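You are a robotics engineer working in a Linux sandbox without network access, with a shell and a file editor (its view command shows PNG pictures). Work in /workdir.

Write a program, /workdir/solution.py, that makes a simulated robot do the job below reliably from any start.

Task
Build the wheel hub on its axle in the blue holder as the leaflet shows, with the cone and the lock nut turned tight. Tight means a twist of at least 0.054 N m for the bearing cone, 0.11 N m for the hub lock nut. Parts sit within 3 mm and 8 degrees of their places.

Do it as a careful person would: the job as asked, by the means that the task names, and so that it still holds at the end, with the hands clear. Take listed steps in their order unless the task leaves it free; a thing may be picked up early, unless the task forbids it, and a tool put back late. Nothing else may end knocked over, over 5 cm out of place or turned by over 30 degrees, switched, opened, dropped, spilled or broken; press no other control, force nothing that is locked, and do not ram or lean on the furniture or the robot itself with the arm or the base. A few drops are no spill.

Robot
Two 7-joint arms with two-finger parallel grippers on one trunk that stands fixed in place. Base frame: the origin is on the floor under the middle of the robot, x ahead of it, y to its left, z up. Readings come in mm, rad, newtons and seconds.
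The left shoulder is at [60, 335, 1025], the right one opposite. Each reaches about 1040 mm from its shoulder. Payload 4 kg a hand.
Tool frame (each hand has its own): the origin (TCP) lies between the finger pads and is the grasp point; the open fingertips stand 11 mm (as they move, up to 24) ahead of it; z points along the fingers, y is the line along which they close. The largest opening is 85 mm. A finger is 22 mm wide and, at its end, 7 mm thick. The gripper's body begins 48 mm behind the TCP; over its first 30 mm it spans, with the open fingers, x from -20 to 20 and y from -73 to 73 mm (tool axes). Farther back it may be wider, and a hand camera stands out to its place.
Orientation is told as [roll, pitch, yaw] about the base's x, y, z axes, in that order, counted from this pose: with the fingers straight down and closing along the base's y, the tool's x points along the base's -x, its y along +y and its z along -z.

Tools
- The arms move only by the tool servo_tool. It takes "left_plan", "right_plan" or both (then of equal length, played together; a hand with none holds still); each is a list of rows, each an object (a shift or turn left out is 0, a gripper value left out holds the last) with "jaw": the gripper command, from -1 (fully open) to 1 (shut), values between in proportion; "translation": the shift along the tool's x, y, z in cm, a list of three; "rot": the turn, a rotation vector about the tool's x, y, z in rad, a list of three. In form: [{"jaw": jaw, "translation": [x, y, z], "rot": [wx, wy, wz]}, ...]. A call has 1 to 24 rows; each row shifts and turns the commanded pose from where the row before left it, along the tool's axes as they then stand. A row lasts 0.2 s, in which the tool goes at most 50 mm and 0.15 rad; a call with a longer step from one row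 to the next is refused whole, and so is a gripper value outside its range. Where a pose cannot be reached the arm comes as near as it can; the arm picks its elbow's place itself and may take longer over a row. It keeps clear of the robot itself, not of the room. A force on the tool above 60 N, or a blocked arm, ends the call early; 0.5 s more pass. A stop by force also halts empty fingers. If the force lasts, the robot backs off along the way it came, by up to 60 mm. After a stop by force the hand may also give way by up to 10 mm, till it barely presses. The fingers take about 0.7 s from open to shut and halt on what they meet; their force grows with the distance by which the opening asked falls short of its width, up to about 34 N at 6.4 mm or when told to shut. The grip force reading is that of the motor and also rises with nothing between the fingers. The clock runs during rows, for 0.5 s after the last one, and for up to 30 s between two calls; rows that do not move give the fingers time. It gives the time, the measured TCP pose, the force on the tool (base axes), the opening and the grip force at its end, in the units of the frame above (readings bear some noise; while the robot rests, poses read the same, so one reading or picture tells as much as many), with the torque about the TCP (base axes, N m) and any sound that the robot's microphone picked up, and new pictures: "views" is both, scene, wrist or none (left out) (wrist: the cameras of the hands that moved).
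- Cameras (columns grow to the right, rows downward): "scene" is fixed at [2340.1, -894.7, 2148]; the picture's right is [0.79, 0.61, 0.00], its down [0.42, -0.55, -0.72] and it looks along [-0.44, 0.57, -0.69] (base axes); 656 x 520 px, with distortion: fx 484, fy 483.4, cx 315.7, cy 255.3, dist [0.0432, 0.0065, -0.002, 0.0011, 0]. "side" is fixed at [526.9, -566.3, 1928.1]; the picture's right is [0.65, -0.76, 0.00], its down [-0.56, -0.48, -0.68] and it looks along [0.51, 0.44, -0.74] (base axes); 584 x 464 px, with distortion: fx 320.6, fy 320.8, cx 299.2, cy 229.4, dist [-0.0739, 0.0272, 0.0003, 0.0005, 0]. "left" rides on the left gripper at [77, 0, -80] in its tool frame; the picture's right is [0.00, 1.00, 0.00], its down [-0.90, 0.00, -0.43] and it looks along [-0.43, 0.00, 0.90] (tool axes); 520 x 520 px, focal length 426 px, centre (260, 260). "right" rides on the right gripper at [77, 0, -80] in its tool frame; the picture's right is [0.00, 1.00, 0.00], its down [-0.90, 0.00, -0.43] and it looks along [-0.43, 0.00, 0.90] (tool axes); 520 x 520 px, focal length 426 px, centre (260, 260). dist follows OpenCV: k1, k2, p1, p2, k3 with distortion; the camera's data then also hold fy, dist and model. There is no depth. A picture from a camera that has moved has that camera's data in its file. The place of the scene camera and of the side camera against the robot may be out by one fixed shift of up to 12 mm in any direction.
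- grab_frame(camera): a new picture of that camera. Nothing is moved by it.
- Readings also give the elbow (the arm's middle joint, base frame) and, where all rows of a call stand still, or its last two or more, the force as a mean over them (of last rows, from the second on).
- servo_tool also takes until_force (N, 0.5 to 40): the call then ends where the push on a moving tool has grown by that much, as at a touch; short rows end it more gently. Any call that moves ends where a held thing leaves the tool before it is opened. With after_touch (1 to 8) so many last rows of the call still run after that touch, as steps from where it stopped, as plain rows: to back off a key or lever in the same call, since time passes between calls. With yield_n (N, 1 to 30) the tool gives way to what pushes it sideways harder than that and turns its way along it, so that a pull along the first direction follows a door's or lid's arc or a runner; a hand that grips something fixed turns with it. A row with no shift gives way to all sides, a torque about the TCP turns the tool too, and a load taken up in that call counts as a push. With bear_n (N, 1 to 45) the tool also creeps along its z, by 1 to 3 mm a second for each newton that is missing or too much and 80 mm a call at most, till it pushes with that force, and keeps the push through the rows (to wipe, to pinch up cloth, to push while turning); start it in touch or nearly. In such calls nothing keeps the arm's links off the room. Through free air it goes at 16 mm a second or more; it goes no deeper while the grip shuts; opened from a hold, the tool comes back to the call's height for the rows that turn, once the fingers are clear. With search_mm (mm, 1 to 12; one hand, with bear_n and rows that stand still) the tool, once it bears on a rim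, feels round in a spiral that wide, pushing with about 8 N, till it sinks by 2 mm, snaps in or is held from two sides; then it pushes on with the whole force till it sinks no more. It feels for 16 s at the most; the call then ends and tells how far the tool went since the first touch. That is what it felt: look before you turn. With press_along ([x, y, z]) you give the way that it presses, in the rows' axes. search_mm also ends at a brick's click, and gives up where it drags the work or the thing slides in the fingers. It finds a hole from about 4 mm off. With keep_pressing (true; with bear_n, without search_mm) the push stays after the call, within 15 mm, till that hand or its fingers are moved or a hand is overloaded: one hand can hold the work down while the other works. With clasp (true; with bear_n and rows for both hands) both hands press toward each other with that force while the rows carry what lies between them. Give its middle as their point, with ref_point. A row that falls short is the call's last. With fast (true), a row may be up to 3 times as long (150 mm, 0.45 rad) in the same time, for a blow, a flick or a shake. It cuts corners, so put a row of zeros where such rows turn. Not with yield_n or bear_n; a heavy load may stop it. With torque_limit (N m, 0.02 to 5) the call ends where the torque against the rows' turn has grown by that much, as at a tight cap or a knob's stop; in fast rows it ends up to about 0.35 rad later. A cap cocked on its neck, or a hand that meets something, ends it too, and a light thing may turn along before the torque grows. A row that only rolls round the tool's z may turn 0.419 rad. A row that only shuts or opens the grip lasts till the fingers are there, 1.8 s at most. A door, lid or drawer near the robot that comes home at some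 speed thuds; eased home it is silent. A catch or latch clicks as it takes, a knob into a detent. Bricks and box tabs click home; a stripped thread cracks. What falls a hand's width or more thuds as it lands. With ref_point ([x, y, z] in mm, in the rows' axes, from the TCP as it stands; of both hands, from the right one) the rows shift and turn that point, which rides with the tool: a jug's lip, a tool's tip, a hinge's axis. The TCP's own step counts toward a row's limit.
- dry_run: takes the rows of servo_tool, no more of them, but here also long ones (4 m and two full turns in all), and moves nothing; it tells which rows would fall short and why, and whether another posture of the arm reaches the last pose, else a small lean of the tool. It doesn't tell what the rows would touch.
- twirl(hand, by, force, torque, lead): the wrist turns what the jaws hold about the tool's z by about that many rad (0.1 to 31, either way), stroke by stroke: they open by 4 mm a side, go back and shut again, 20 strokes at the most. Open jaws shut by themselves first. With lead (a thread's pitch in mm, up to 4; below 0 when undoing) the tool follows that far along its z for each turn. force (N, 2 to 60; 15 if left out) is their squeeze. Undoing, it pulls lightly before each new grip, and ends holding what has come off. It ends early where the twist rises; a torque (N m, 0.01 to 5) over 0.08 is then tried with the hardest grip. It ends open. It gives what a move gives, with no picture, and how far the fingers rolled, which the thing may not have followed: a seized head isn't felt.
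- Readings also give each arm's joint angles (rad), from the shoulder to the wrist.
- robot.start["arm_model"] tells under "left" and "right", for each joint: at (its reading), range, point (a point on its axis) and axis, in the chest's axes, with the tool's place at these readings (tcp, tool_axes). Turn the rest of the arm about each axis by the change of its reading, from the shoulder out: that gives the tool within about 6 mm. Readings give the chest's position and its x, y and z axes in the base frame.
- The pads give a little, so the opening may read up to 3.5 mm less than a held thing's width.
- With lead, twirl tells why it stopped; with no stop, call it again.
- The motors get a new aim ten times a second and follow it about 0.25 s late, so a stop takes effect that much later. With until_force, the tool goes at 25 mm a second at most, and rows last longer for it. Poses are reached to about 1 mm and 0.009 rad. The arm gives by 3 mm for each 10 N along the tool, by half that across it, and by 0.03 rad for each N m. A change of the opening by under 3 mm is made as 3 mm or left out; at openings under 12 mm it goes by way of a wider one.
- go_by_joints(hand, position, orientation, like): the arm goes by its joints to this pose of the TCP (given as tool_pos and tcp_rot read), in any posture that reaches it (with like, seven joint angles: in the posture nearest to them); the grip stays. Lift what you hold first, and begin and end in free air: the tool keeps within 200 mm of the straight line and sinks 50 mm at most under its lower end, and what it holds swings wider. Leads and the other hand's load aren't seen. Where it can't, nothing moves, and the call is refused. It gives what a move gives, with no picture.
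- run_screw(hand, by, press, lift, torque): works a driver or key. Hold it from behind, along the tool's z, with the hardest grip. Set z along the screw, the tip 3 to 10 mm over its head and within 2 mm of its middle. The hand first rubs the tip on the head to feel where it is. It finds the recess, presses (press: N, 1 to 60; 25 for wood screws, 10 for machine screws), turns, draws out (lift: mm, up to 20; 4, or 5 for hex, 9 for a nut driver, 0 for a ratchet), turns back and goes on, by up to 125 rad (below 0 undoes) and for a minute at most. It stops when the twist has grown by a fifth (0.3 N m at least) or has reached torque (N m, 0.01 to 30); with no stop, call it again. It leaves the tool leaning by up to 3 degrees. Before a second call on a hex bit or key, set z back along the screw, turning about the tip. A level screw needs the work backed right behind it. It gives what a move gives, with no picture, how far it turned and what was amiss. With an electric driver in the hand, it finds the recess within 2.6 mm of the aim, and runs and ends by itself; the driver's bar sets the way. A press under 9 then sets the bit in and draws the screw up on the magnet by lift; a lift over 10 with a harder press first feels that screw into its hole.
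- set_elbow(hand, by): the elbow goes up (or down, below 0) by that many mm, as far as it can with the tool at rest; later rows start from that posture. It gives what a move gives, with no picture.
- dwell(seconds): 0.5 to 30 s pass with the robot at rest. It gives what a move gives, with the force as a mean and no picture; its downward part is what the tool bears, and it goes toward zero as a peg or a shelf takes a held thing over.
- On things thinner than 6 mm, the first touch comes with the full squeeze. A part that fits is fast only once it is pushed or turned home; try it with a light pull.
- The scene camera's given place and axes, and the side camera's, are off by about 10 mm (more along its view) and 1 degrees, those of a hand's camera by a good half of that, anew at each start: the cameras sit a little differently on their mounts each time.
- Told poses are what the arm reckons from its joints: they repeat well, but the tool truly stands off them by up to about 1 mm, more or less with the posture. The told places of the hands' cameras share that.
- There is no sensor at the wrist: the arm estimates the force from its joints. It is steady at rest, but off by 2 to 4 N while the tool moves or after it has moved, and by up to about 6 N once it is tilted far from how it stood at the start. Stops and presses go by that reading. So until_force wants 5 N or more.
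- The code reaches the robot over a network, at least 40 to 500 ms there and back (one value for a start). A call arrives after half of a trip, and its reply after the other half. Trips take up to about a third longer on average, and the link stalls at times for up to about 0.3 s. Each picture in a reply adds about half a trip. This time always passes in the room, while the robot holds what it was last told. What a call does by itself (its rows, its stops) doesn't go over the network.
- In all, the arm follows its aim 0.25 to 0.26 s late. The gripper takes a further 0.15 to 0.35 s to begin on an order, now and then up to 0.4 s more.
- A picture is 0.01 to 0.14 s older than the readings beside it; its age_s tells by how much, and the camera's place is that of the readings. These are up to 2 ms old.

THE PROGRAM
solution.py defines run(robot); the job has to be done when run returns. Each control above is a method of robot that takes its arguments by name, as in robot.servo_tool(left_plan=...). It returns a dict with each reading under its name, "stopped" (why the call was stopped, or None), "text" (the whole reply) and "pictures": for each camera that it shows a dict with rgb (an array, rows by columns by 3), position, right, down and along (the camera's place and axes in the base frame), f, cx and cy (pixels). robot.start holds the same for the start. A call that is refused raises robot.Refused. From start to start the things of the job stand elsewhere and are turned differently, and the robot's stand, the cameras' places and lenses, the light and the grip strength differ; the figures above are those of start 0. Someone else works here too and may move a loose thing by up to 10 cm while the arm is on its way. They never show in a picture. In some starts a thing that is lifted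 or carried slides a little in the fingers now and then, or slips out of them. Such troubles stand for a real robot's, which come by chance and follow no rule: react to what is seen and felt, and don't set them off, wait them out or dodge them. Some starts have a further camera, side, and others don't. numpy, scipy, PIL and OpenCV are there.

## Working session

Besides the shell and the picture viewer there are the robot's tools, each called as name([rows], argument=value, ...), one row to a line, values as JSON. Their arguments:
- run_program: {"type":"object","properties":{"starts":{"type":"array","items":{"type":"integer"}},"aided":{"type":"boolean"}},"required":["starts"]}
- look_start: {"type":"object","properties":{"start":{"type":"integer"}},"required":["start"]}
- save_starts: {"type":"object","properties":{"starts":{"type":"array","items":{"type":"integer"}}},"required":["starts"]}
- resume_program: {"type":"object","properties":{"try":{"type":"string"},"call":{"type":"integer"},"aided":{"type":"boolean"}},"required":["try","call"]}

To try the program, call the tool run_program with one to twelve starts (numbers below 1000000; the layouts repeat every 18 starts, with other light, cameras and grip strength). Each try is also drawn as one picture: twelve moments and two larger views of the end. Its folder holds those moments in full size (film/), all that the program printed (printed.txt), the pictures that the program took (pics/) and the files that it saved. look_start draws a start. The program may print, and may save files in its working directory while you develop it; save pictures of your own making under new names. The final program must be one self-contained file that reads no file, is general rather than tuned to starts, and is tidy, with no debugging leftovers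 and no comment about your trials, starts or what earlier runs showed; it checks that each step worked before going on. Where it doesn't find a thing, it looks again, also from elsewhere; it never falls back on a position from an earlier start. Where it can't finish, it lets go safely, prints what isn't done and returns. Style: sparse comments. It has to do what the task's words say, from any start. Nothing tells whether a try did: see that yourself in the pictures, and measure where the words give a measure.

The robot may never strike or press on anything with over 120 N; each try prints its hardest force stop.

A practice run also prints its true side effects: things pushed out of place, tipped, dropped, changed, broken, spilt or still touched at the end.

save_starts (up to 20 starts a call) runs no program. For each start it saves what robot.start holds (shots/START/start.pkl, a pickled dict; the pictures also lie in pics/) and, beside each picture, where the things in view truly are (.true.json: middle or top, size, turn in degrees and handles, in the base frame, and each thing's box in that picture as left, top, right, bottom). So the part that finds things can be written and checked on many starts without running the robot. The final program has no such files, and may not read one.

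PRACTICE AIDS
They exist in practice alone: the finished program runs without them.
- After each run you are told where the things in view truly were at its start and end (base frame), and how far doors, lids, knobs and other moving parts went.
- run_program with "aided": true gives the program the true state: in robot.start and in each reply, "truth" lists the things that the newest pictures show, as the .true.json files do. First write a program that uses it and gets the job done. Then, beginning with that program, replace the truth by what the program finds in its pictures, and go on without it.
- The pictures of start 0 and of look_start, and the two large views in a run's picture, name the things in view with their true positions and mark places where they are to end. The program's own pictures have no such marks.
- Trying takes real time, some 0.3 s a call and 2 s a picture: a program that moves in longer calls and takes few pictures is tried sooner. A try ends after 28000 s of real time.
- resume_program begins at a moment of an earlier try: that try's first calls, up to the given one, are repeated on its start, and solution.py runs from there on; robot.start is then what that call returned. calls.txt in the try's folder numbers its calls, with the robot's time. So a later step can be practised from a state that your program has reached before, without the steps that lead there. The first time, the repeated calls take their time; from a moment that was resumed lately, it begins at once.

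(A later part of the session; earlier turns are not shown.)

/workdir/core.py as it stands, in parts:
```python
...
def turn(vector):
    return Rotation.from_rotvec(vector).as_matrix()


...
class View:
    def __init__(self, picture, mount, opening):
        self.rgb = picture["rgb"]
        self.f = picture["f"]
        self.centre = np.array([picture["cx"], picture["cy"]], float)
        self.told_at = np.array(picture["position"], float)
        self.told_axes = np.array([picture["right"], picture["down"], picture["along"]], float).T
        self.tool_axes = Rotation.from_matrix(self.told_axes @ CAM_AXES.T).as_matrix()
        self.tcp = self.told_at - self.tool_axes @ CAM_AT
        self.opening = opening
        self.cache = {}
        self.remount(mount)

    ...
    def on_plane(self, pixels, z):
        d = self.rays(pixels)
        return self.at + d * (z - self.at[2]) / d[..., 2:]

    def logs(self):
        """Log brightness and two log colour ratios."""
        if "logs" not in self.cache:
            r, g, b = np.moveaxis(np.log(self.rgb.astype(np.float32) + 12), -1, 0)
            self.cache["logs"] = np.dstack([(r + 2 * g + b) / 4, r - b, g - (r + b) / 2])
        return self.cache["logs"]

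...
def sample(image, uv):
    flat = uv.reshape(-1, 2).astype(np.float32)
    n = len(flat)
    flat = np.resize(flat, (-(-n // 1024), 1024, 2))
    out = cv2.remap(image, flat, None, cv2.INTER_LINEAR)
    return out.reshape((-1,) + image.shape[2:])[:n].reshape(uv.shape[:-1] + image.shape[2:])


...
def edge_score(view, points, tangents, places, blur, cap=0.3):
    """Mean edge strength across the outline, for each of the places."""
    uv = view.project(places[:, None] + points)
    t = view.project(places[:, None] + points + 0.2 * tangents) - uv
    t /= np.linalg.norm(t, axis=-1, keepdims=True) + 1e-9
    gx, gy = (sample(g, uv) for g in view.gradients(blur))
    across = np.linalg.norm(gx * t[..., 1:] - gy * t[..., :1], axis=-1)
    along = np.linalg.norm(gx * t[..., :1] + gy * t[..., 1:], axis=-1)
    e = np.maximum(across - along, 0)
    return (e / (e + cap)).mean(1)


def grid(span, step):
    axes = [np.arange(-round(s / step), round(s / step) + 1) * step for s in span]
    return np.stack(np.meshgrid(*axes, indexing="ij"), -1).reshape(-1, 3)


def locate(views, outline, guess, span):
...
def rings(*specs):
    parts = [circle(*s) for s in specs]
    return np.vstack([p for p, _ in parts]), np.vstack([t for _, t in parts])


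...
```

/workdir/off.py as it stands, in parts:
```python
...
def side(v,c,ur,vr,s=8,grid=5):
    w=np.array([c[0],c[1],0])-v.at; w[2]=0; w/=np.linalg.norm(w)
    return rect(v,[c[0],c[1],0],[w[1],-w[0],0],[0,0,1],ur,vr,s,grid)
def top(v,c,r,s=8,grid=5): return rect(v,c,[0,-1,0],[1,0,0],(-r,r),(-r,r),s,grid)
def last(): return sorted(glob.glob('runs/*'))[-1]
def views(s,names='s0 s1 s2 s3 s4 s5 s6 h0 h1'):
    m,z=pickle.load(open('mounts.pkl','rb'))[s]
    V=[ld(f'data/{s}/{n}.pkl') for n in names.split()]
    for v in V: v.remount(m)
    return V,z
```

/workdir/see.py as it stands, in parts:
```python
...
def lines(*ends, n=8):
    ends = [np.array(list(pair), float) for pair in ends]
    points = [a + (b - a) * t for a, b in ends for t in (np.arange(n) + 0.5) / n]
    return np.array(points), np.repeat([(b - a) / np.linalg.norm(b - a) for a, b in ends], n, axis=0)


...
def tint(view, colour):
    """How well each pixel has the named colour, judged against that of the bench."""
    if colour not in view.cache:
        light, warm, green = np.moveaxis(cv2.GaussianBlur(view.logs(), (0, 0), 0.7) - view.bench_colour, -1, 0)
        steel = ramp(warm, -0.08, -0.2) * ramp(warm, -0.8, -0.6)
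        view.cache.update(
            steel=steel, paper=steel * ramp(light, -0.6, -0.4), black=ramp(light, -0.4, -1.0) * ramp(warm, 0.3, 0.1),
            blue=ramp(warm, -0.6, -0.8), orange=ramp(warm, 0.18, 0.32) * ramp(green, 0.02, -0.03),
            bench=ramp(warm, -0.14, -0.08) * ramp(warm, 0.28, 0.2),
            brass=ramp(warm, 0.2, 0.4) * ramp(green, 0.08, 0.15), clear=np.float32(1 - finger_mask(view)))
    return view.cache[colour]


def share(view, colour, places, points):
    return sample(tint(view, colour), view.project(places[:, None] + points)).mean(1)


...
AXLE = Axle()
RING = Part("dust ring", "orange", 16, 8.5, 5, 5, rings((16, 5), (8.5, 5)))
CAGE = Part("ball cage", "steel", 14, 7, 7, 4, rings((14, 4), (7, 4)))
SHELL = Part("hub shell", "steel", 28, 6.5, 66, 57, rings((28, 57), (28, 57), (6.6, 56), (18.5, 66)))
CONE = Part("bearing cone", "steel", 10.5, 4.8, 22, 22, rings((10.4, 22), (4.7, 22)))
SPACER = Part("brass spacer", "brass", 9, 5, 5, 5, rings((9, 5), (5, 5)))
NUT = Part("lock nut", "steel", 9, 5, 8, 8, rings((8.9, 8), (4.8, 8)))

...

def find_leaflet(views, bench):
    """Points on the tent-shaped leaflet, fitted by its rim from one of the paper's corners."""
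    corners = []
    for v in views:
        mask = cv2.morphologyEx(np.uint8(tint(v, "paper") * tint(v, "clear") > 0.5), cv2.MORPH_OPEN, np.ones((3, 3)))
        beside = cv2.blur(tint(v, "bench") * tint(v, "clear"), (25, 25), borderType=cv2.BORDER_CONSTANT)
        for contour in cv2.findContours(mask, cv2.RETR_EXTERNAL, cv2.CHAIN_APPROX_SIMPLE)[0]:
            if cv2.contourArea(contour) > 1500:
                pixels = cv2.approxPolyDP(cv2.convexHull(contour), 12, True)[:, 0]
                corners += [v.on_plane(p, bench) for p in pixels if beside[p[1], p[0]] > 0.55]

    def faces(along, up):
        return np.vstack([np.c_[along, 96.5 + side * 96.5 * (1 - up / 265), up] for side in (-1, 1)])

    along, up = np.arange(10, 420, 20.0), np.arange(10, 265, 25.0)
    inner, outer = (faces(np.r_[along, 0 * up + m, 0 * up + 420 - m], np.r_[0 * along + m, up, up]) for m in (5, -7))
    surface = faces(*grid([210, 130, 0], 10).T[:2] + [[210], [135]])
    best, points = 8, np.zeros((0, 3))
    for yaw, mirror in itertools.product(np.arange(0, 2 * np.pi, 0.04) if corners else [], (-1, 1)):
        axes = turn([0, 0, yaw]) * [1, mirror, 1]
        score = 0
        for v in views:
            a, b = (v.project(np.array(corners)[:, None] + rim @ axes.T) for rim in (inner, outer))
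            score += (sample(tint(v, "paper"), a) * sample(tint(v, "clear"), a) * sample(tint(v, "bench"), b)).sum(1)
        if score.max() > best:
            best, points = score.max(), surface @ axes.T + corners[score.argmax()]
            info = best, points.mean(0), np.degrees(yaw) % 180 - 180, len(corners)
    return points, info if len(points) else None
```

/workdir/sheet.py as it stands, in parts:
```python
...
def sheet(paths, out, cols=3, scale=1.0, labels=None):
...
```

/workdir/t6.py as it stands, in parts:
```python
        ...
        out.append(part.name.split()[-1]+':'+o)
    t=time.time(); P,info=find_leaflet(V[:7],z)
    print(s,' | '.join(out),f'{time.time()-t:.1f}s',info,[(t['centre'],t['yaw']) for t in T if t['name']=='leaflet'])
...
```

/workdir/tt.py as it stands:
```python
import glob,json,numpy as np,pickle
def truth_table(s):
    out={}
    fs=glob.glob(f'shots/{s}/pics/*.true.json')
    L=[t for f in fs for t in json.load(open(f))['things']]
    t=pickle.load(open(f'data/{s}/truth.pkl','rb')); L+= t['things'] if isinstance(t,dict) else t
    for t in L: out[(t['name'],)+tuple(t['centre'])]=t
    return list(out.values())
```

View /workdir/v/a.png

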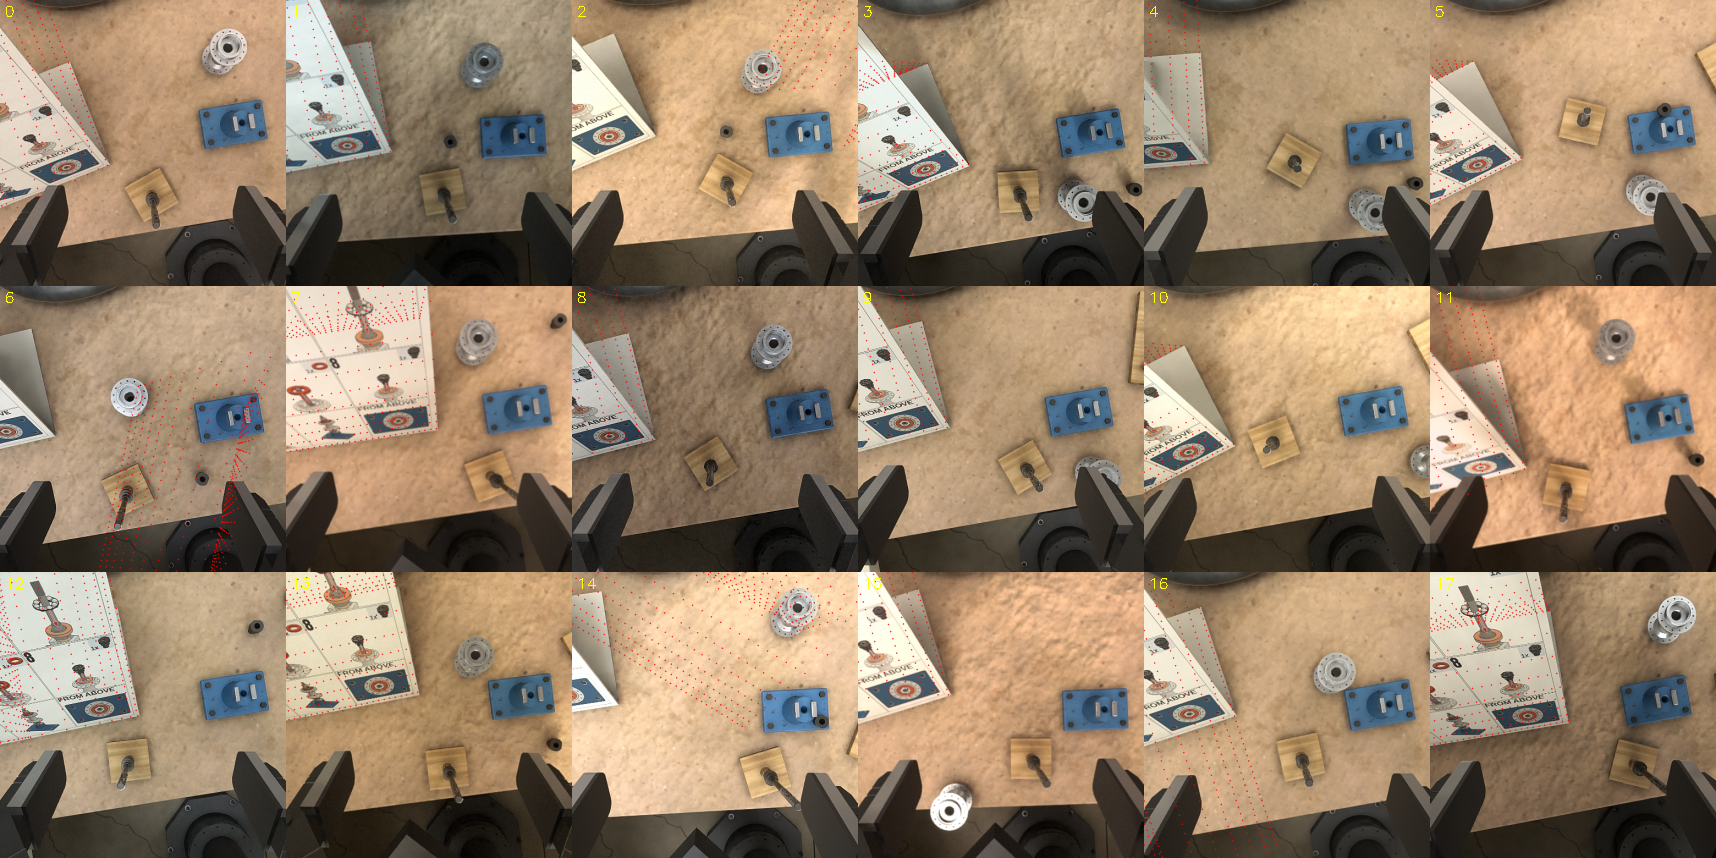

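```bash
cd /workdir && python3 - <<'E'
s=open('see.py').read()
s=s.replace('''            score += (sample(tint(v, "paper"), a) * sample(tint(v, "clear"), a) * sample(tint(v, "bench"), b)).sum(1)
''','''            paper, bare, clear = (sample(tint(v, name), a) for name in ("paper", "bench", "clear"))
            score += (clear * (paper * sample(tint(v, "bench"), b) - 2 * bare)).sum(1)
''').replace("best, points = 8,","best, points = 5,")
open('see.py','w').write(s)
E
python3 t6.py 2>&1 | sed 's/np.float..//g'
```

```text
0  0.4s ((6.0861754), array([817.24, 441.12, 884.14]), (-168.54084409738354), 15) []
1  0.2s ((24.625235), array([343.01, 855.06, 884.8 ]), (-127.28788284796426), 3) []
2  0.4s ((8.950029), array([860.91, 530.56, 884.58]), (-163.95718173633696), 15) []
3  0.3s ((12.538097), array([687.61, 526.39, 884.57]), (-76.86759687645181), 8) [([688.0, 522.0, 883.0], -77.0)]
4  0.3s None []
5  0.3s ((17.74582), array([679.4 , 560.26, 884.46]), (-72.28393451540522), 9) []
6  0.3s ((11.107341), array([892.11, 489.73, 884.54]), (-177.7081688194767), 9) []
7  0.2s ((44.294357), array([296.6 , 760.62, 885.41]), (-44.78196034912571), 5) [([298.0, 761.0, 883.0], -46.0)]
8  0.4s None []
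9  0.3s ((22.223366), array([879.36, 421.83, 884.63]), (-175.41633763895342), 8) []
10  0.4s ((9.955368), array([683.31, 558.23, 884.1 ]), (-74.57576569592852), 12) [([680.0, 551.0, 883.0], -73.0)]
11  0.4s ((6.4106326), array([280.91, 575.  , 884.48]), (-178.94533673865985), 15) []
12  0.3s ((48.250202), array([859.75, 354.1 , 884.91]), (-177.7081688194767), 7) [([743.0, 461.0, 883.0], -87.0)]
13  0.3s ((42.709606), array([279.71, 812.86, 884.21]), (-40.19829798807913), 6) [([283.0, 810.0, 883.0], -41.0)]
14  0.2s ((9.387277), array([317.49, 943.17, 884.65]), (-129.57971402848756), 5) []
15  0.2s ((11.380539), array([322.51, 923.24, 886.77]), (-120.41238930639437), 2) []
16  0.4s ((13.931916), array([884.26, 450.9 , 884.35]), (-170.83267527790682), 12) []
17  0.4s ((38.604454), array([869.64, 323.95, 885.66]), (-2.4743358383663008), 15) []
```

View /workdir/v/a.png

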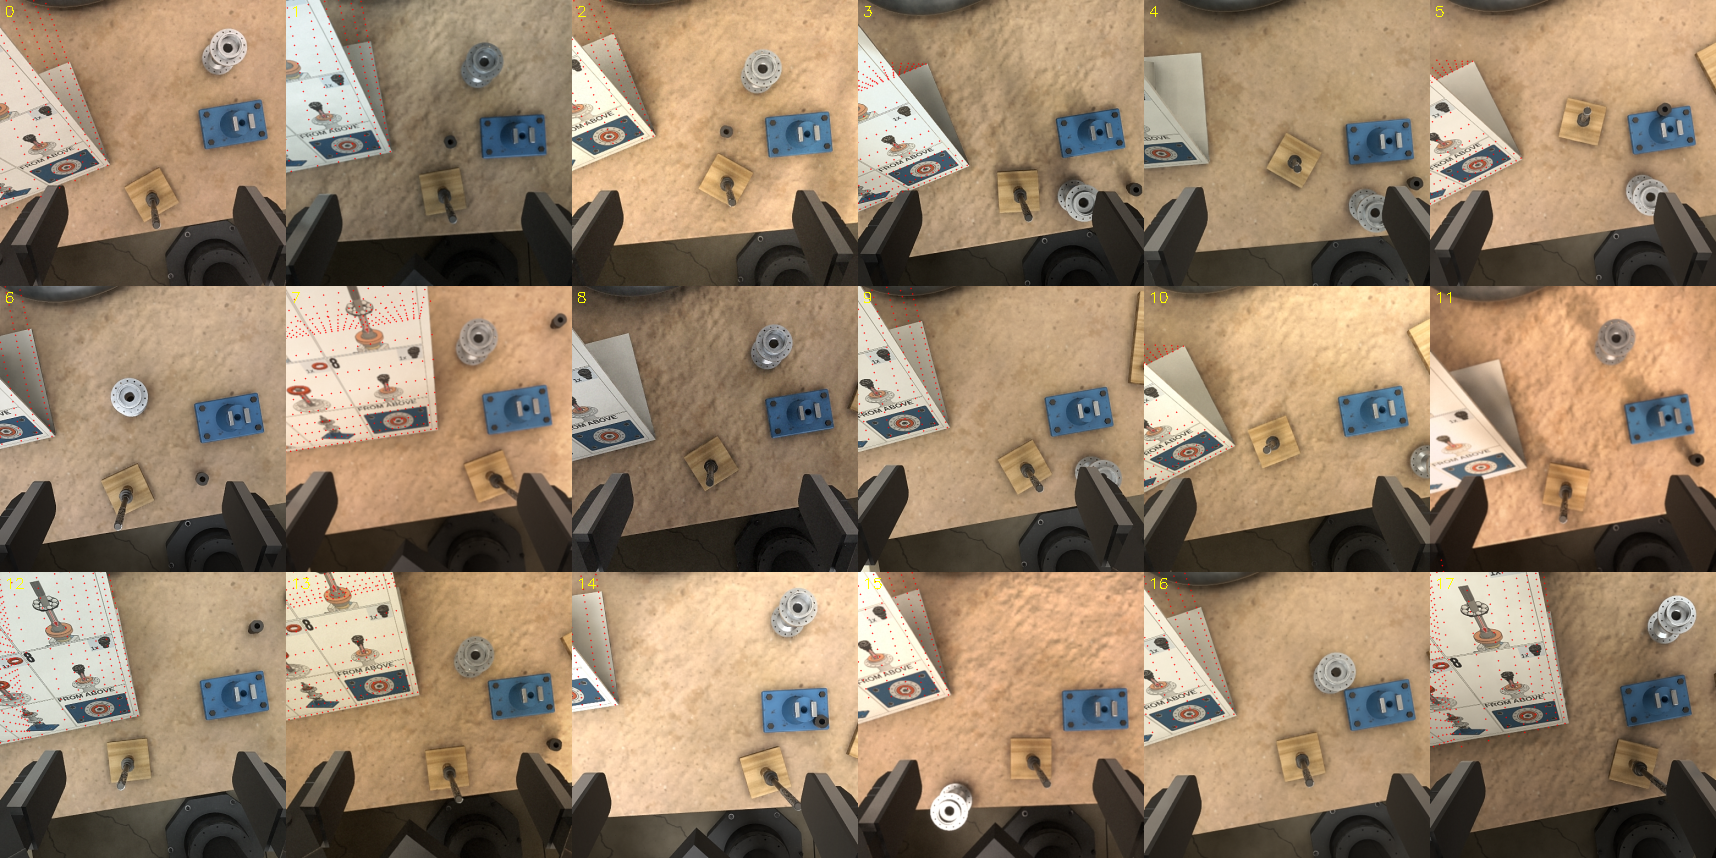

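```bash
cd /workdir && python3 - <<'E'
s=open('see.py').read()
i=s.index('    def faces(along, up)')
s=s[:i]+'''    rim = lines(*[((x, y, 0), end) for y in (0, 193) for x, end in
                  ((0, (210, y, 0)), (210, (420, y, 0)), (0, (0, 96.5, 265)), (420, (420, 96.5, 265)))])
    x, y, _ = (grid([210, 96, 0], 12) + [210, 96.5, 0]).T
    faces = np.c_[x, y, 265 - np.abs(y - 96.5) * 265 / 96.5]
    inner = faces[(np.abs(x - 210) < 195) & (faces[:, 2] > 10)][::5]
    best, points = 0.0, np.zeros((0, 3))
    corners = np.array(corners)
    for yaw, ends, sides in itertools.product(np.arange(-0.7, 0.7, 0.025) if len(corners) else [], (-1, 1), (-1, 1)):
        axes = turn([0, 0, heading + yaw]) * [ends, sides, 1]
        score = sum(edge_score(v, rim[0] @ axes.T, rim[1] @ axes.T, corners, 1.8)
                    - share(v, "bench", corners, inner @ axes.T) for v in views)
        if score.max() > best:
            best, points = score.max(), faces @ axes.T + corners[score.argmax()]
            info = best, points.mean(0), np.degrees(yaw+heading) % 180 - 180, len(corners)
    return points, info if len(points) else None
'''
s=s.replace("def find_leaflet(views, bench):","def find_leaflet(views, bench, heading):")
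open('see.py','w').write(s)
t=open('t6.py').read()
t=t.replace("find_leaflet(V[:7],z)","find_leaflet(V[:7],z,np.radians(-45 if s in (1,7,13,14,15) else -90))").replace("P[::3]","P")
open('t6.py','w').write(t)
E
python3 t6.py 2>&1 | sed 's/np.float..//g'
```

```text
0  0.5s ((0.49272853188413207), array([683.45, 529.8 , 874.57]), (-78.54084409738348), 15) []
1  0.3s ((0.19233069166568803), array([180.82, 831.83, 875.23]), (-36.40563307303762), 3) []
2  0.5s ((0.41496488470808524), array([715.88, 608.93, 875.02]), (-72.81126614607525), 15) []
3  0.4s ((0.5104252343406569), array([686.94, 526.3 , 875.  ]), (-75.67605512172936), 8) [([688.0, 522.0, 883.0], -77.0)]
4  0.4s ((0.34002903336673307), array([751.26, 640.72, 874.76]), (-89.99999999999996), 7) []
5  0.4s ((0.4653169958286589), array([681.84, 561.48, 874.89]), (-72.81126614607525), 9) []
6  0.4s ((0.34211900933652417), array([890.05, 493.69, 874.97]), (-127.2422566835035), 9) []
7  0.3s ((0.45121028987482253), array([297.42, 760.93, 875.84]), (-44.99999999999997), 5) [([298.0, 761.0, 883.0], -46.0)]
8  0.5s ((0.4347671882334274), array([733.97, 558.35, 874.77]), (-84.27042204869173), 12) []
9  0.4s ((0.4296396044794062), array([758.24, 525.5 , 875.06]), (-85.7028165365188), 8) []
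10  0.5s ((0.4320755866570891), array([682.79, 555.32, 874.54]), (-72.81126614607525), 12) [([680.0, 551.0, 883.0], -73.0)]
11  0.5s ((0.4715896623778066), array([700.6 , 534.53, 874.91]), (-85.7028165365188), 15) []
12  0.3s ((0.6516155238994116), array([739.66, 463.84, 875.35]), (-87.13521102434585), 7) [([743.0, 461.0, 883.0], -87.0)]
13  0.3s ((0.37720280317803495), array([280.53, 811.82, 874.65]), (-40.70281653651878), 6) [([283.0, 810.0, 883.0], -41.0)]
14  0.3s ((0.06926927290318234), array([156.57, 927.47, 875.08]), (-39.27042204869173), 5) []
15  0.2s ((0.14223999411009944), array([163.33, 880.08, 877.2 ]), (-29.243660633902323), 2) []
16  0.4s ((0.469561569710221), array([596.85, 534.36, 874.78]), (-89.99999999999996), 12) []
17  0.5s ((0.7578238583009034), array([757.6 , 440.55, 876.09]), (-91.43239448782703), 15) []
```

View /workdir/v/a.png

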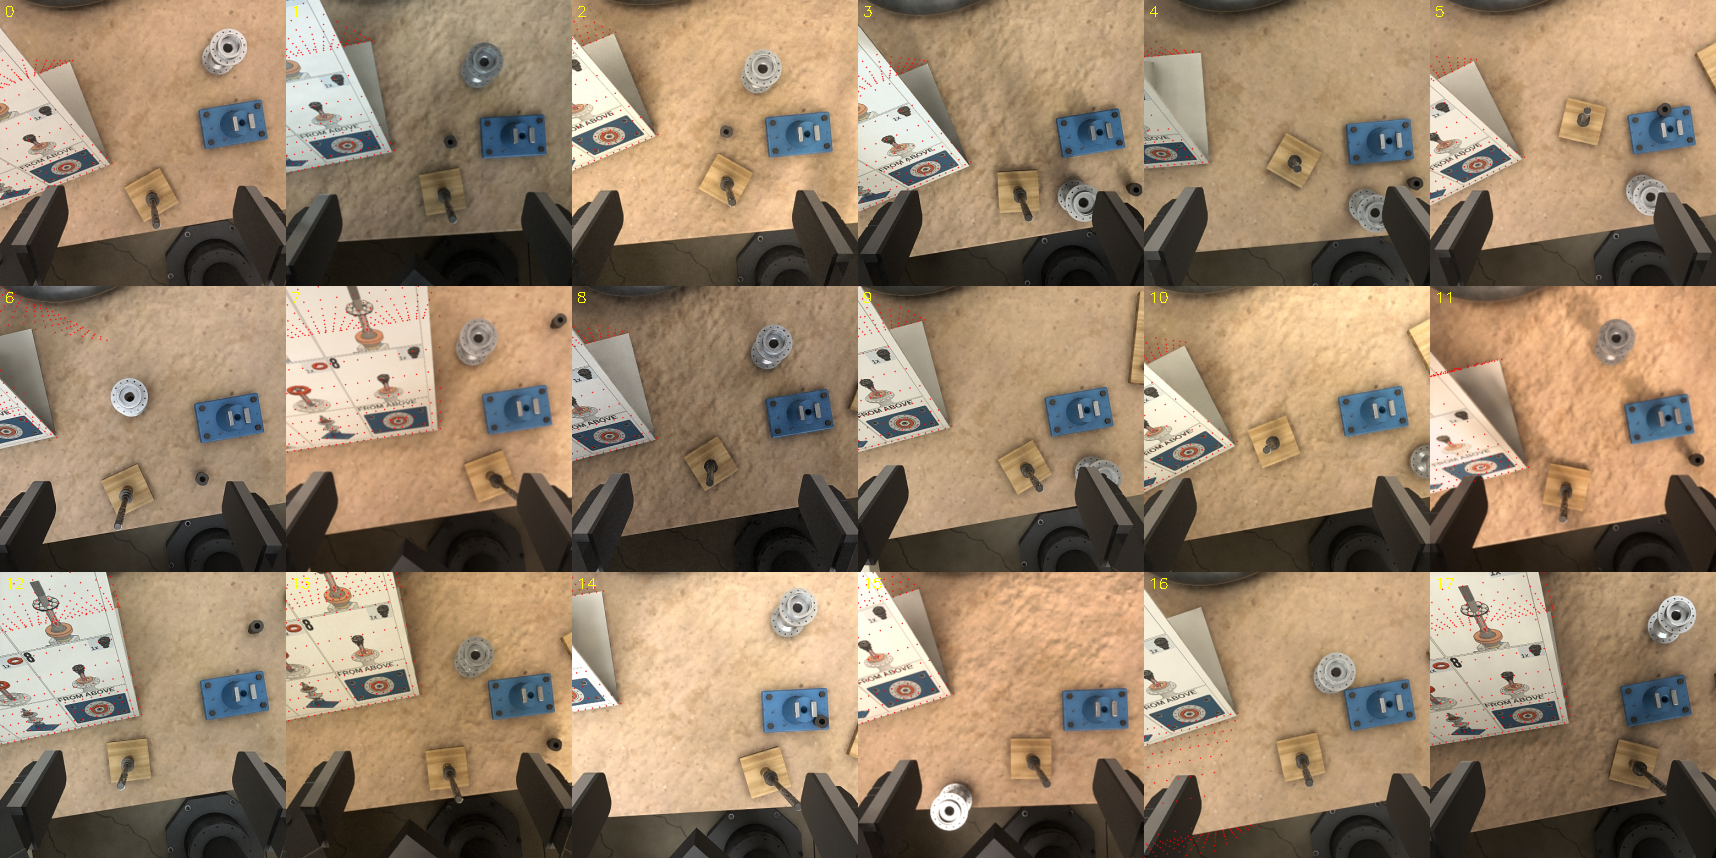

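```bash
cd /workdir && python3 - <<'E'
s=open('see.py').read()
s=s.replace('''        score = sum(edge_score(v, rim[0] @ axes.T, rim[1] @ axes.T, corners, 1.8)
                    - share(v, "bench", corners, inner @ axes.T) for v in views)
''','''        score = sum(edge_score(v, rim[0] @ axes.T, rim[1] @ axes.T, corners, 1.8) + 0.3 * share(v, "paper", corners, inner @ axes.T)
                    - 2 * share(v, "bench", corners, inner @ axes.T) for v in views)
''')
open('see.py','w').write(s)
E
python3 t6.py 2>&1 | sed 's/np.float..//g' | cut -c1-150
cat > t7.py <<'E'
from off import *
from tt import *
exec(open('cal.py').read()); exec(open('see.py').read())
ims=[]
for s in (0,3,12):
    V,z=views(s); mid=V[5].on_plane([260,260],z); a=-np.pi/2
    g=np.r_[V[7].on_plane([260,260],z+44)[:2],z]
    p,sc=locate(V[7:],rings((6.5,44),(5,42.5)),g,[12,12,3]); print(p,z,sc)
    for zz in (10,49): ims.append(top(V[7],p+[0,0,zz],65 if zz==10 else 32,4 if zz==10 else 8))
    A=[t for t in truth_table(s) if t['name']=='hub axle'][0]['centre']
    ims.append(side(V[4 if s==0 else 3],np.array(A)+[0,1,0],(-40,40),(750,830),6.5))
sheet(ims,'v/a.png',cols=3)
E
python3 t7.py
```

```text
0  0.6s ((0.5912244712813852), array([683.45, 529.8 , 874.57]), (-78.54084409738348), 15) []
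1  0.3s ((0.23283984808278965), array([180.82, 831.83, 875.23]), (-36.40563307303762), 3) []
2  0.6s ((0.4915475819282319), array([715.88, 608.93, 875.02]), (-72.81126614607525), 15) []
3  0.4s ((0.6056185309649648), array([694.2 , 524.95, 875.  ]), (-78.54084409738348), 8) [([688.0, 522.0, 883.0], -77.0)]
4  0.4s ((0.3654930406484314), array([751.26, 640.72, 874.76]), (-89.99999999999996), 7) []
5  0.5s ((0.5528669338158642), array([681.84, 561.48, 874.89]), (-72.81126614607525), 9) []
6  0.5s ((0.38823855463189305), array([890.05, 493.69, 874.97]), (-127.2422566835035), 9) []
7  0.4s ((0.5890854696968262), array([297.42, 760.93, 875.84]), (-44.99999999999997), 5) [([298.0, 761.0, 883.0], -46.0)]
8  0.5s ((0.49233392785220564), array([733.97, 558.35, 874.77]), (-84.27042204869173), 12) []
9  0.4s ((0.5178354836554615), array([758.24, 525.5 , 875.06]), (-85.7028165365188), 8) []
10  0.6s ((0.496868622421699), array([683.62, 556.35, 874.54]), (-74.24366063390231), 12) [([680.0, 551.0, 883.0], -73.0)]
11  0.6s ((0.5739509386579416), array([700.6 , 534.53, 874.91]), (-85.7028165365188), 15) []
12  0.4s ((0.8420981309734777), array([744.99, 461.63, 875.35]), (-88.56760551217289), 7) [([743.0, 461.0, 883.0], -87.0)]
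13  0.4s ((0.46271654628431075), array([280.53, 811.82, 874.65]), (-40.70281653651878), 6) [([283.0, 810.0, 883.0], -41.0)]
14  0.4s ((0.07596196041835172), array([156.57, 927.47, 875.08]), (-39.27042204869173), 5) []
15  0.3s ((0.16190776109837685), array([163.33, 880.08, 877.2 ]), (-29.243660633902323), 2) []
16  0.6s ((0.5124279965329668), array([601.1 , 534.52, 874.78]), (-91.43239448782703), 12) []
17  0.6s ((0.9407472871575147), array([757.6 , 440.55, 876.09]), (-91.43239448782703), 15) []
[664.66  79.93 749.39] 749.1370433723275 0.6595303706466402
[663.97  81.35 747.27] 749.5707087404755 0.7140199046118128
[662.17  80.45 745.41] 749.9143481422656 0.6655996927075049
```

View /workdir/v/a.png

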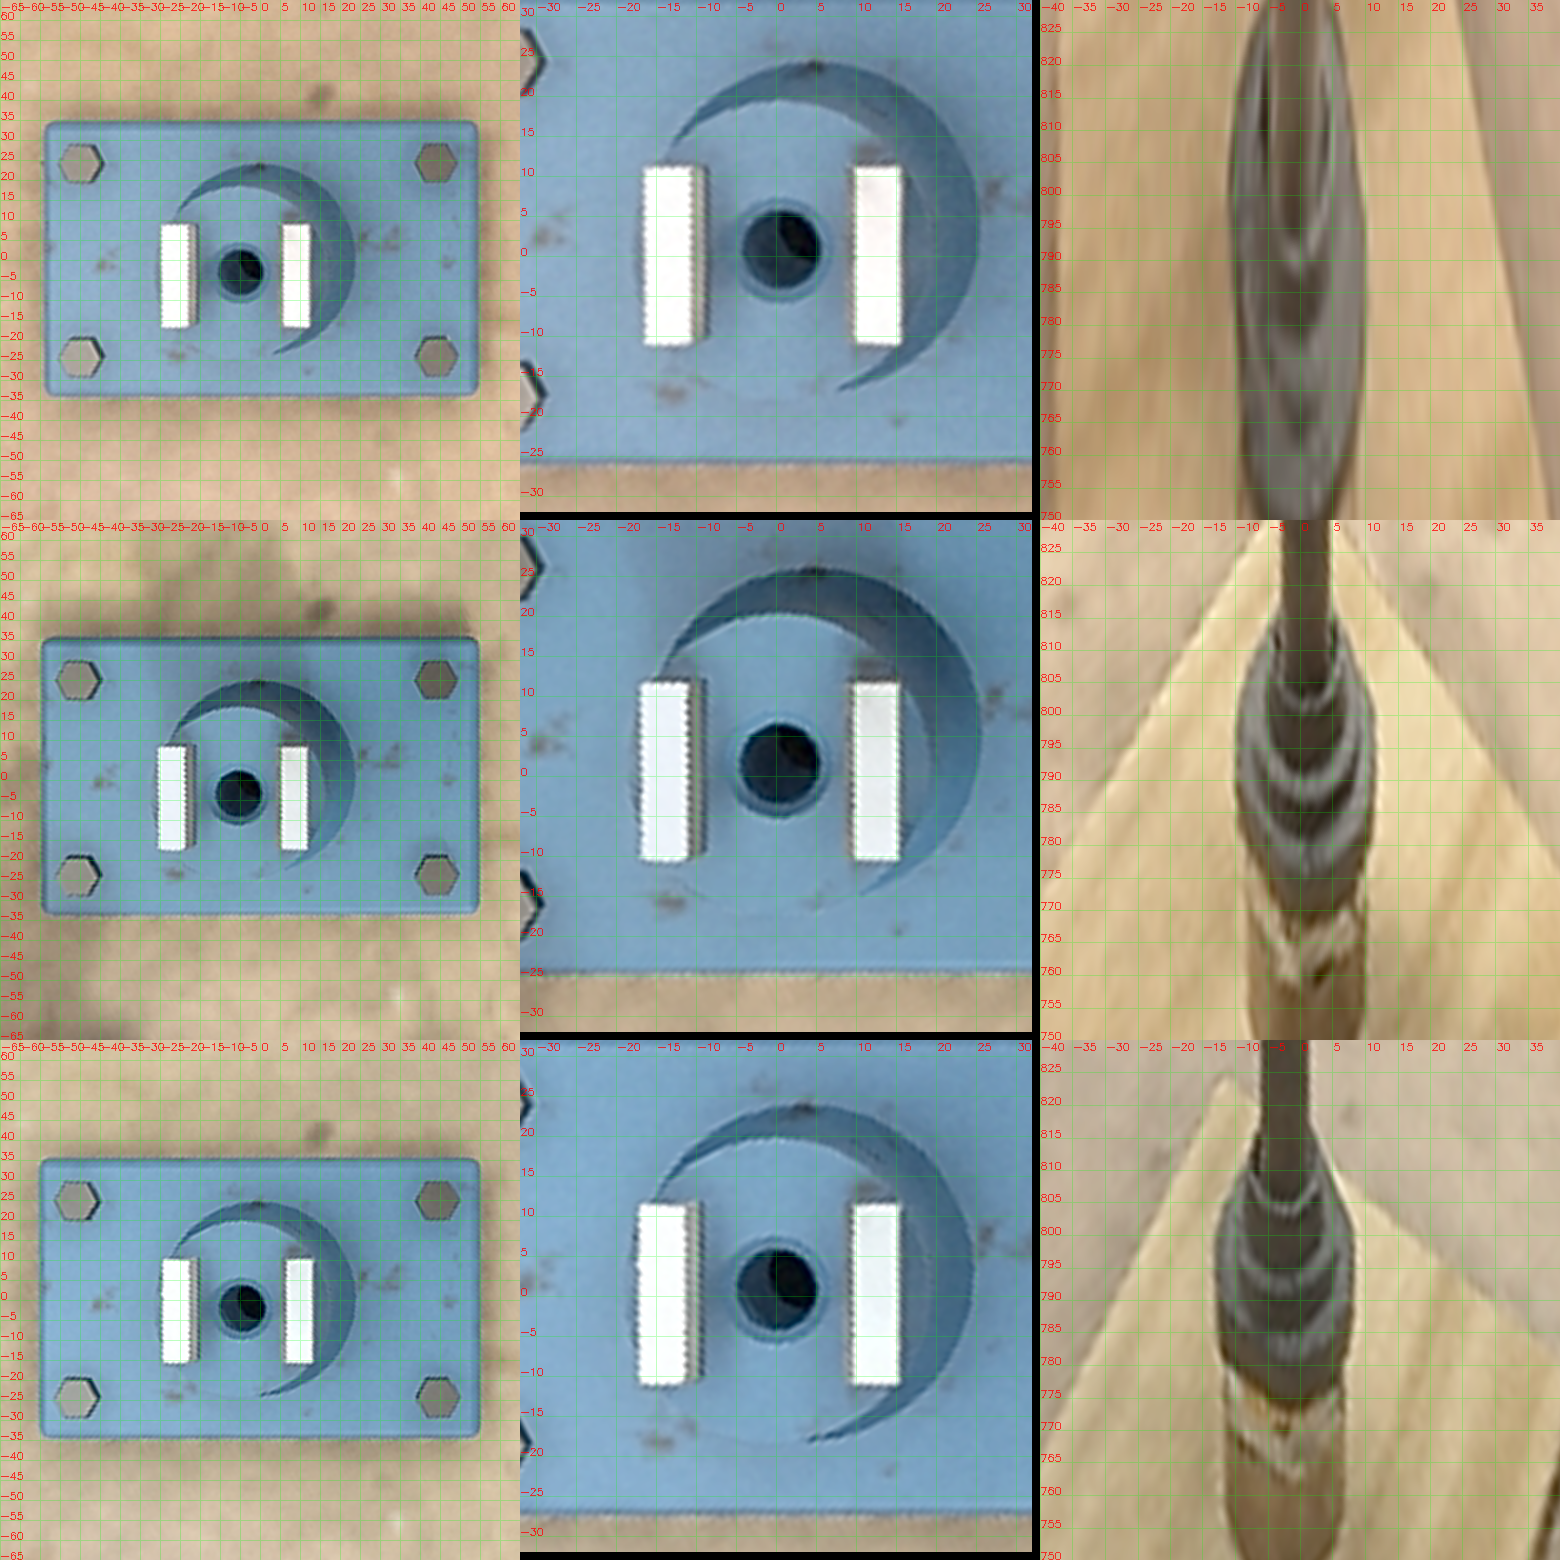

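```bash
cd /workdir && mkdir -p old && mv e[0-9]*.py m[23].py meas.py x1.py base.py cal0.py t[1-7].py old/ && cp core.py cal.py see.py dev.py old/ && cat > p1_geo.py <<'E'
"""Builds the wheel hub on its axle with the left arm, guided by that hand's camera and by touch."""
import itertools

import cv2
import numpy as np
from scipy.optimize import least_squares
from scipy.spatial.transform import Rotation

UP = np.array([0.0, 0.0, 1.0])
SHOULDER = np.array([60.0, 335.0, 1025.0])
DOWN_POSE = np.diag([-1.0, 1.0, -1.0])
CAMERA_AT = np.array([77.0, 0.0, -80.0])
CAMERA_AXES = np.array([[0, -0.9031, -0.4295], [1, 0, 0], [0, -0.4295, 0.9031]])
# At this tilt the camera looks straight down, and the axle passes between it and the gripper's body.
LEAN = 0.47


# Geometry

def turn(vector):
    return Rotation.from_rotvec(vector).as_matrix()


def attitude(yaw, tilt):
    """Tool axes. A tilt above 0 swings the fingers toward the camera's side."""
    return turn([0, 0, yaw]) @ turn([0, tilt, 0]) @ DOWN_POSE


def outward(point):
    """The yaw that puts the camera on the side away from the shoulder."""
    return np.arctan2(point[1] - SHOULDER[1], point[0] - SHOULDER[0]) + np.pi


def wrap(angle, period=2 * np.pi):
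    return (angle + period / 2) % period - period / 2


def heading_vector(angle):
    return np.array([np.cos(angle), np.sin(angle), 0.0])


def apart(a, b):
    return np.linalg.norm((a - b)[..., :2], axis=-1)


def ramp(x, low, high):
    return np.clip((x - low) / (high - low), 0, 1)


def grid(span, step):
    axes = [np.arange(-round(s / step), round(s / step) + 1) * step for s in span]
    return np.stack(np.meshgrid(*axes, indexing="ij"), -1).reshape(-1, 3)


def tip_ahead(opening):
    return float(np.interp(opening, [0, 18, 32, 45, 65, 85], [23.8, 23.6, 22.8, 21.2, 17.0, 10.5]))


# An outline is a pair of arrays: points, and the direction of the edge at each.

def circle(radius, z, n=40):
    a = np.arange(n) * 2 * np.pi / n
    c, s = np.cos(a), np.sin(a)
    return np.c_[radius * c, radius * s, np.full(n, z)], np.c_[-s, c, 0 * c]


def joined(*outlines):
    return tuple(np.vstack(a) for a in zip(*outlines))


def circles(*sizes):
    return joined(*[circle(*size) for size in sizes])


def lines(*ends, n=8):
    ends = np.array(ends, float)
    points = [a + (b - a) * t for a, b in ends for t in (np.arange(n) + 0.5) / n]
    return np.array(points), np.repeat([(b - a) / np.linalg.norm(b - a) for a, b in ends], n, axis=0)


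def polygon(corners, n=8):
    return lines(*zip(corners, corners[1:] + corners[:1]), n=n)


def rectangle(length, width, z, x=0.0, n=8):
    return polygon([(x + a * length / 2, b * width / 2, z) for a, b in ((1, 1), (-1, 1), (-1, -1), (1, -1))], n)


def hexagon(across, z):
    return polygon([heading_vector((k + 0.5) * np.pi / 3) * across / np.sqrt(3) + z * UP for k in range(6)])


def flanks(toward, *spans):
    """The sides of upright cylinders (radius, bottom, top), as seen from the given direction."""
    side = heading_vector(np.arctan2(toward[1], toward[0]) + np.pi / 2)
    return lines(*[(s * r * side + low * UP, s * r * side + high * UP) for r, low, high in spans for s in (-1, 1)], n=12)


def turned(outline, axes):
    return tuple(a @ axes.T for a in outline)

E
cat > p2_see.py <<'E'

# Seeing

class Camera:
    """What is learnt about the hand's camera: its true seat, and the colour it gives the bench."""

    def __init__(self):
        self.mount = np.zeros(6)
        self.bench_colour = None


class View:
    def __init__(self, picture, camera, opening):
        self.rgb, self.camera, self.opening = picture["rgb"], camera, opening
        self.f, self.centre = picture["f"], np.array([picture["cx"], picture["cy"]], float)
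        self.told_at = np.array(picture["position"], float)
        self.told_axes = np.array([picture["right"], picture["down"], picture["along"]], float).T
        self.tool_axes = Rotation.from_matrix(self.told_axes @ CAMERA_AXES.T).as_matrix()
        self.tcp = self.told_at - self.tool_axes @ CAMERA_AT
        r, g, b = np.moveaxis(np.log(self.rgb.astype(np.float32) + 12), -1, 0)
        self.logs = np.dstack([(r + 2 * g + b) / 4, r - b, g - (r + b) / 2])
        self.cache = {}
        self.remount()

    def remount(self):
        self.at = self.told_at + self.told_axes @ self.camera.mount[:3]
        self.axes = self.told_axes @ turn(self.camera.mount[3:])

    def project(self, points):
        q = (points - self.at) @ self.axes
        return self.centre + self.f * q[..., :2] / np.maximum(q[..., 2:], 1e-3)

    def on_plane(self, pixels, z):
        xy = (np.asarray(pixels, float) - self.centre) / self.f
        rays = np.concatenate([xy, np.ones_like(xy[..., :1])], -1) @ self.axes.T
        return self.at + rays * (z - self.at[2]) / rays[..., 2:]

    def gradients(self, blur):
        if blur not in self.cache:
            image = cv2.GaussianBlur(self.logs * np.float32([1, 1.5, 2]), (0, 0), blur)
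            self.cache[blur] = [cv2.Sobel(image, -1, i, 1 - i, scale=np.hypot(blur, 1) * 2.5 / 8) for i in (1, 0)]
        return self.cache[blur]

    def clear(self):
        """1 where the fingers do not hide the scene."""
        mask = np.ones(self.rgb.shape[:2], np.uint8)
        half, tip = self.opening / 2, tip_ahead(self.opening)
        for side in (-1, 1):
            for x, outer, near, far in ((12, half + 9, tip + 1, tip - 40), (20, half + 32, tip - 40, -60)):
                corners = np.array(list(itertools.product((-x, x), (side * half, side * outer), (near, far))))
                pixels = self.project(self.tcp + corners @ self.tool_axes.T)
                cv2.fillConvexPoly(mask, cv2.convexHull(pixels.astype(np.int32)), 0)
        return mask

    def tint(self, colour):
        """How well each pixel has the named colour, judged against that of the bench."""
        if colour not in self.cache:
            light, warm, green = np.moveaxis(cv2.GaussianBlur(self.logs, (0, 0), 0.7) - self.camera.bench_colour, -1, 0)
            steel = ramp(warm, -0.08, -0.2) * ramp(warm, -0.8, -0.6)
            self.cache.update(
                steel=steel, paper=steel * ramp(light, -0.6, -0.4),
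                black=ramp(light, -0.4, -1.0) * ramp(warm, 0.3, 0.1),
                orange=ramp(warm, 0.18, 0.32) * ramp(green, 0.02, -0.03),
                brass=ramp(warm, 0.2, 0.4) * ramp(green, 0.08, 0.15),
                bench=ramp(warm, -0.14, -0.08) * ramp(warm, 0.28, 0.2),
                bare=ramp(np.abs(warm), 0.14, 0.07) * ramp(green, 0.04, 0.02),
                clear=np.float32(self.clear()))
        return self.cache[colour]

    def share(self, colour, places, points):
        return sample(self.tint(colour), self.project(places[:, None] + points)).mean(1)

    def edges(self, outline, places, blur):
        """Mean edge strength across the outline, for each of the places."""
        points, tangents = outline
        pixels = self.project(places[:, None] + points)
        t = self.project(places[:, None] + points + 0.2 * tangents) - pixels
        t /= np.linalg.norm(t, axis=-1, keepdims=True) + 1e-9
        gx, gy = (sample(g, pixels) for g in self.gradients(blur))
        across = np.linalg.norm(gx * t[..., 1:] - gy * t[..., :1], axis=-1)
        along = np.linalg.norm(gx * t[..., :1] + gy * t[..., 1:], axis=-1)
        strength = np.maximum(across - along, 0)
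        return (strength / (strength + 0.3)).mean(1)


def sample(image, pixels):
    flat = np.clip(pixels.reshape(-1, 2), -9, 9999).astype(np.float32)
    block = np.resize(flat, (-(-len(flat) // 1024), 1024, 2))
    values = cv2.remap(image, block, None, cv2.INTER_LINEAR)
    return values.reshape((-1,) + image.shape[2:])[:len(flat)].reshape(pixels.shape[:-1] + image.shape[2:])


def locate(views, outline, guess, span, axes=np.eye(3)):
    """The place within `span` of the guess where the outline fits best, and how well it fits."""
    place, span = np.array(guess, float), np.array(span, float)
    outlines = [turned(outline((v.at - place) @ axes) if callable(outline) else outline, axes) for v in views]
    for step, blur in ((1.2, 1.8), (0.5, 1.0), (0.15, 0.8)):
        places = place + grid(span, step) @ axes.T
        score = np.mean([v.edges(o, places, blur) for v, o in zip(views, outlines)], axis=0)
        place, span = places[score.argmax()], (span > 0) * step * 1.2
    return place, score.max()


def best_turn(views, outline, place, angles):
    scores = [sum(v.edges(turned(outline, turn(a * UP)), place[None], 1.2)[0] for v in views) for a in angles]
    return angles[int(np.argmax(scores))]


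def calibrate(views, camera, bench):
    """Sets the camera's seat from the grain of the bench; gives the bench's height and the matches that agree."""
    sift = cv2.SIFT_create(1200, contrastThreshold=0.008)
    features = [sift.detectAndCompute(cv2.cvtColor(v.rgb, cv2.COLOR_RGB2GRAY), v.clear()) for v in views]
    pairs = []
    for (a, (keys_a, codes_a)), (b, (keys_b, codes_b)) in itertools.combinations(zip(views, features), 2):
        if min(len(keys_a), len(keys_b)) > 2:
            good = [m for m, n in cv2.BFMatcher().knnMatch(codes_a, codes_b, k=2) if m.distance < 0.75 * n.distance]
            pixels = np.reshape([keys_a[m.queryIdx].pt + keys_b[m.trainIdx].pt for m in good], (-1, 4)) - 0.25
            pairs.append((a, pixels[:, :2], b, pixels[:, 2:]))

    def gaps(x):
        camera.mount = x[:6]
        for v in views:
            v.remount()
        return np.vstack([(a.on_plane(p, x[6]) - b.on_plane(q, x[6]))[:, :2] for a, p, b, q in pairs])

    x, unit = np.r_[camera.mount, bench], np.array([5, 5, 5, 0.01, 0.01, 0.01, 10])
    for limit in (30, 5, 1.5):
        near = np.linalg.norm(gaps(x), axis=1) < limit
        x = least_squares(lambda y: np.r_[gaps(y)[near].ravel(), 0.1 * (y / unit)[:6]], x,
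                          loss="cauchy", f_scale=limit / 4, x_scale=unit).x
    return x[6], int((np.linalg.norm(gaps(x), axis=1) < 1).sum())


def spot_holder(views, bench):
    """Rough middle and heading of the blue plate, or None."""
    found = []
    for v in views:
        warm = cv2.GaussianBlur(v.logs[..., 1], (0, 0), 1)
        blue = cv2.morphologyEx(np.uint8(warm < -0.4), cv2.MORPH_CLOSE, np.ones((3, 3)))
        for contour in cv2.findContours(blue, cv2.RETR_EXTERNAL, cv2.CHAIN_APPROX_SIMPLE)[0]:
            hull = cv2.convexHull(contour)
            flat = np.float32(v.on_plane(hull[:, 0], bench + 10)[:, :2])
            if 3000 < cv2.contourArea(flat) < 13000:
                inside = cv2.fillConvexPoly(np.zeros_like(blue), hull, 1)
                around = np.median(warm[cv2.dilate(inside, np.ones((17, 17))) > inside])
                middle, (a, b), angle = cv2.minAreaRect(flat)
                misfit = abs(max(a, b) - 110) + abs(min(a, b) - 70)
                if around > 0.12:
                    score = blue[inside > 0].mean() - misfit / 100
                    found.append((score, np.r_[middle, bench], np.radians(angle + 90 * (a < b))))
    return max(found, key=lambda f: f[0])[1:] if found else None


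def find_leaflet(views, bench, heading):
    """Points on the tent-shaped leaflet, which stands along the bench, fitted from one of the paper's corners."""
    corners = []
    for v in views:
        paper = cv2.morphologyEx(np.uint8(v.tint("paper") * v.tint("clear") > 0.5), cv2.MORPH_OPEN, np.ones((3, 3)))
        beside = cv2.blur(v.tint("bench") * v.tint("clear"), (25, 25), borderType=cv2.BORDER_CONSTANT)
        for contour in cv2.findContours(paper, cv2.RETR_EXTERNAL, cv2.CHAIN_APPROX_SIMPLE)[0]:
            if cv2.contourArea(contour) > 1500:
                pixels = cv2.approxPolyDP(cv2.convexHull(contour), 12, True)[:, 0]
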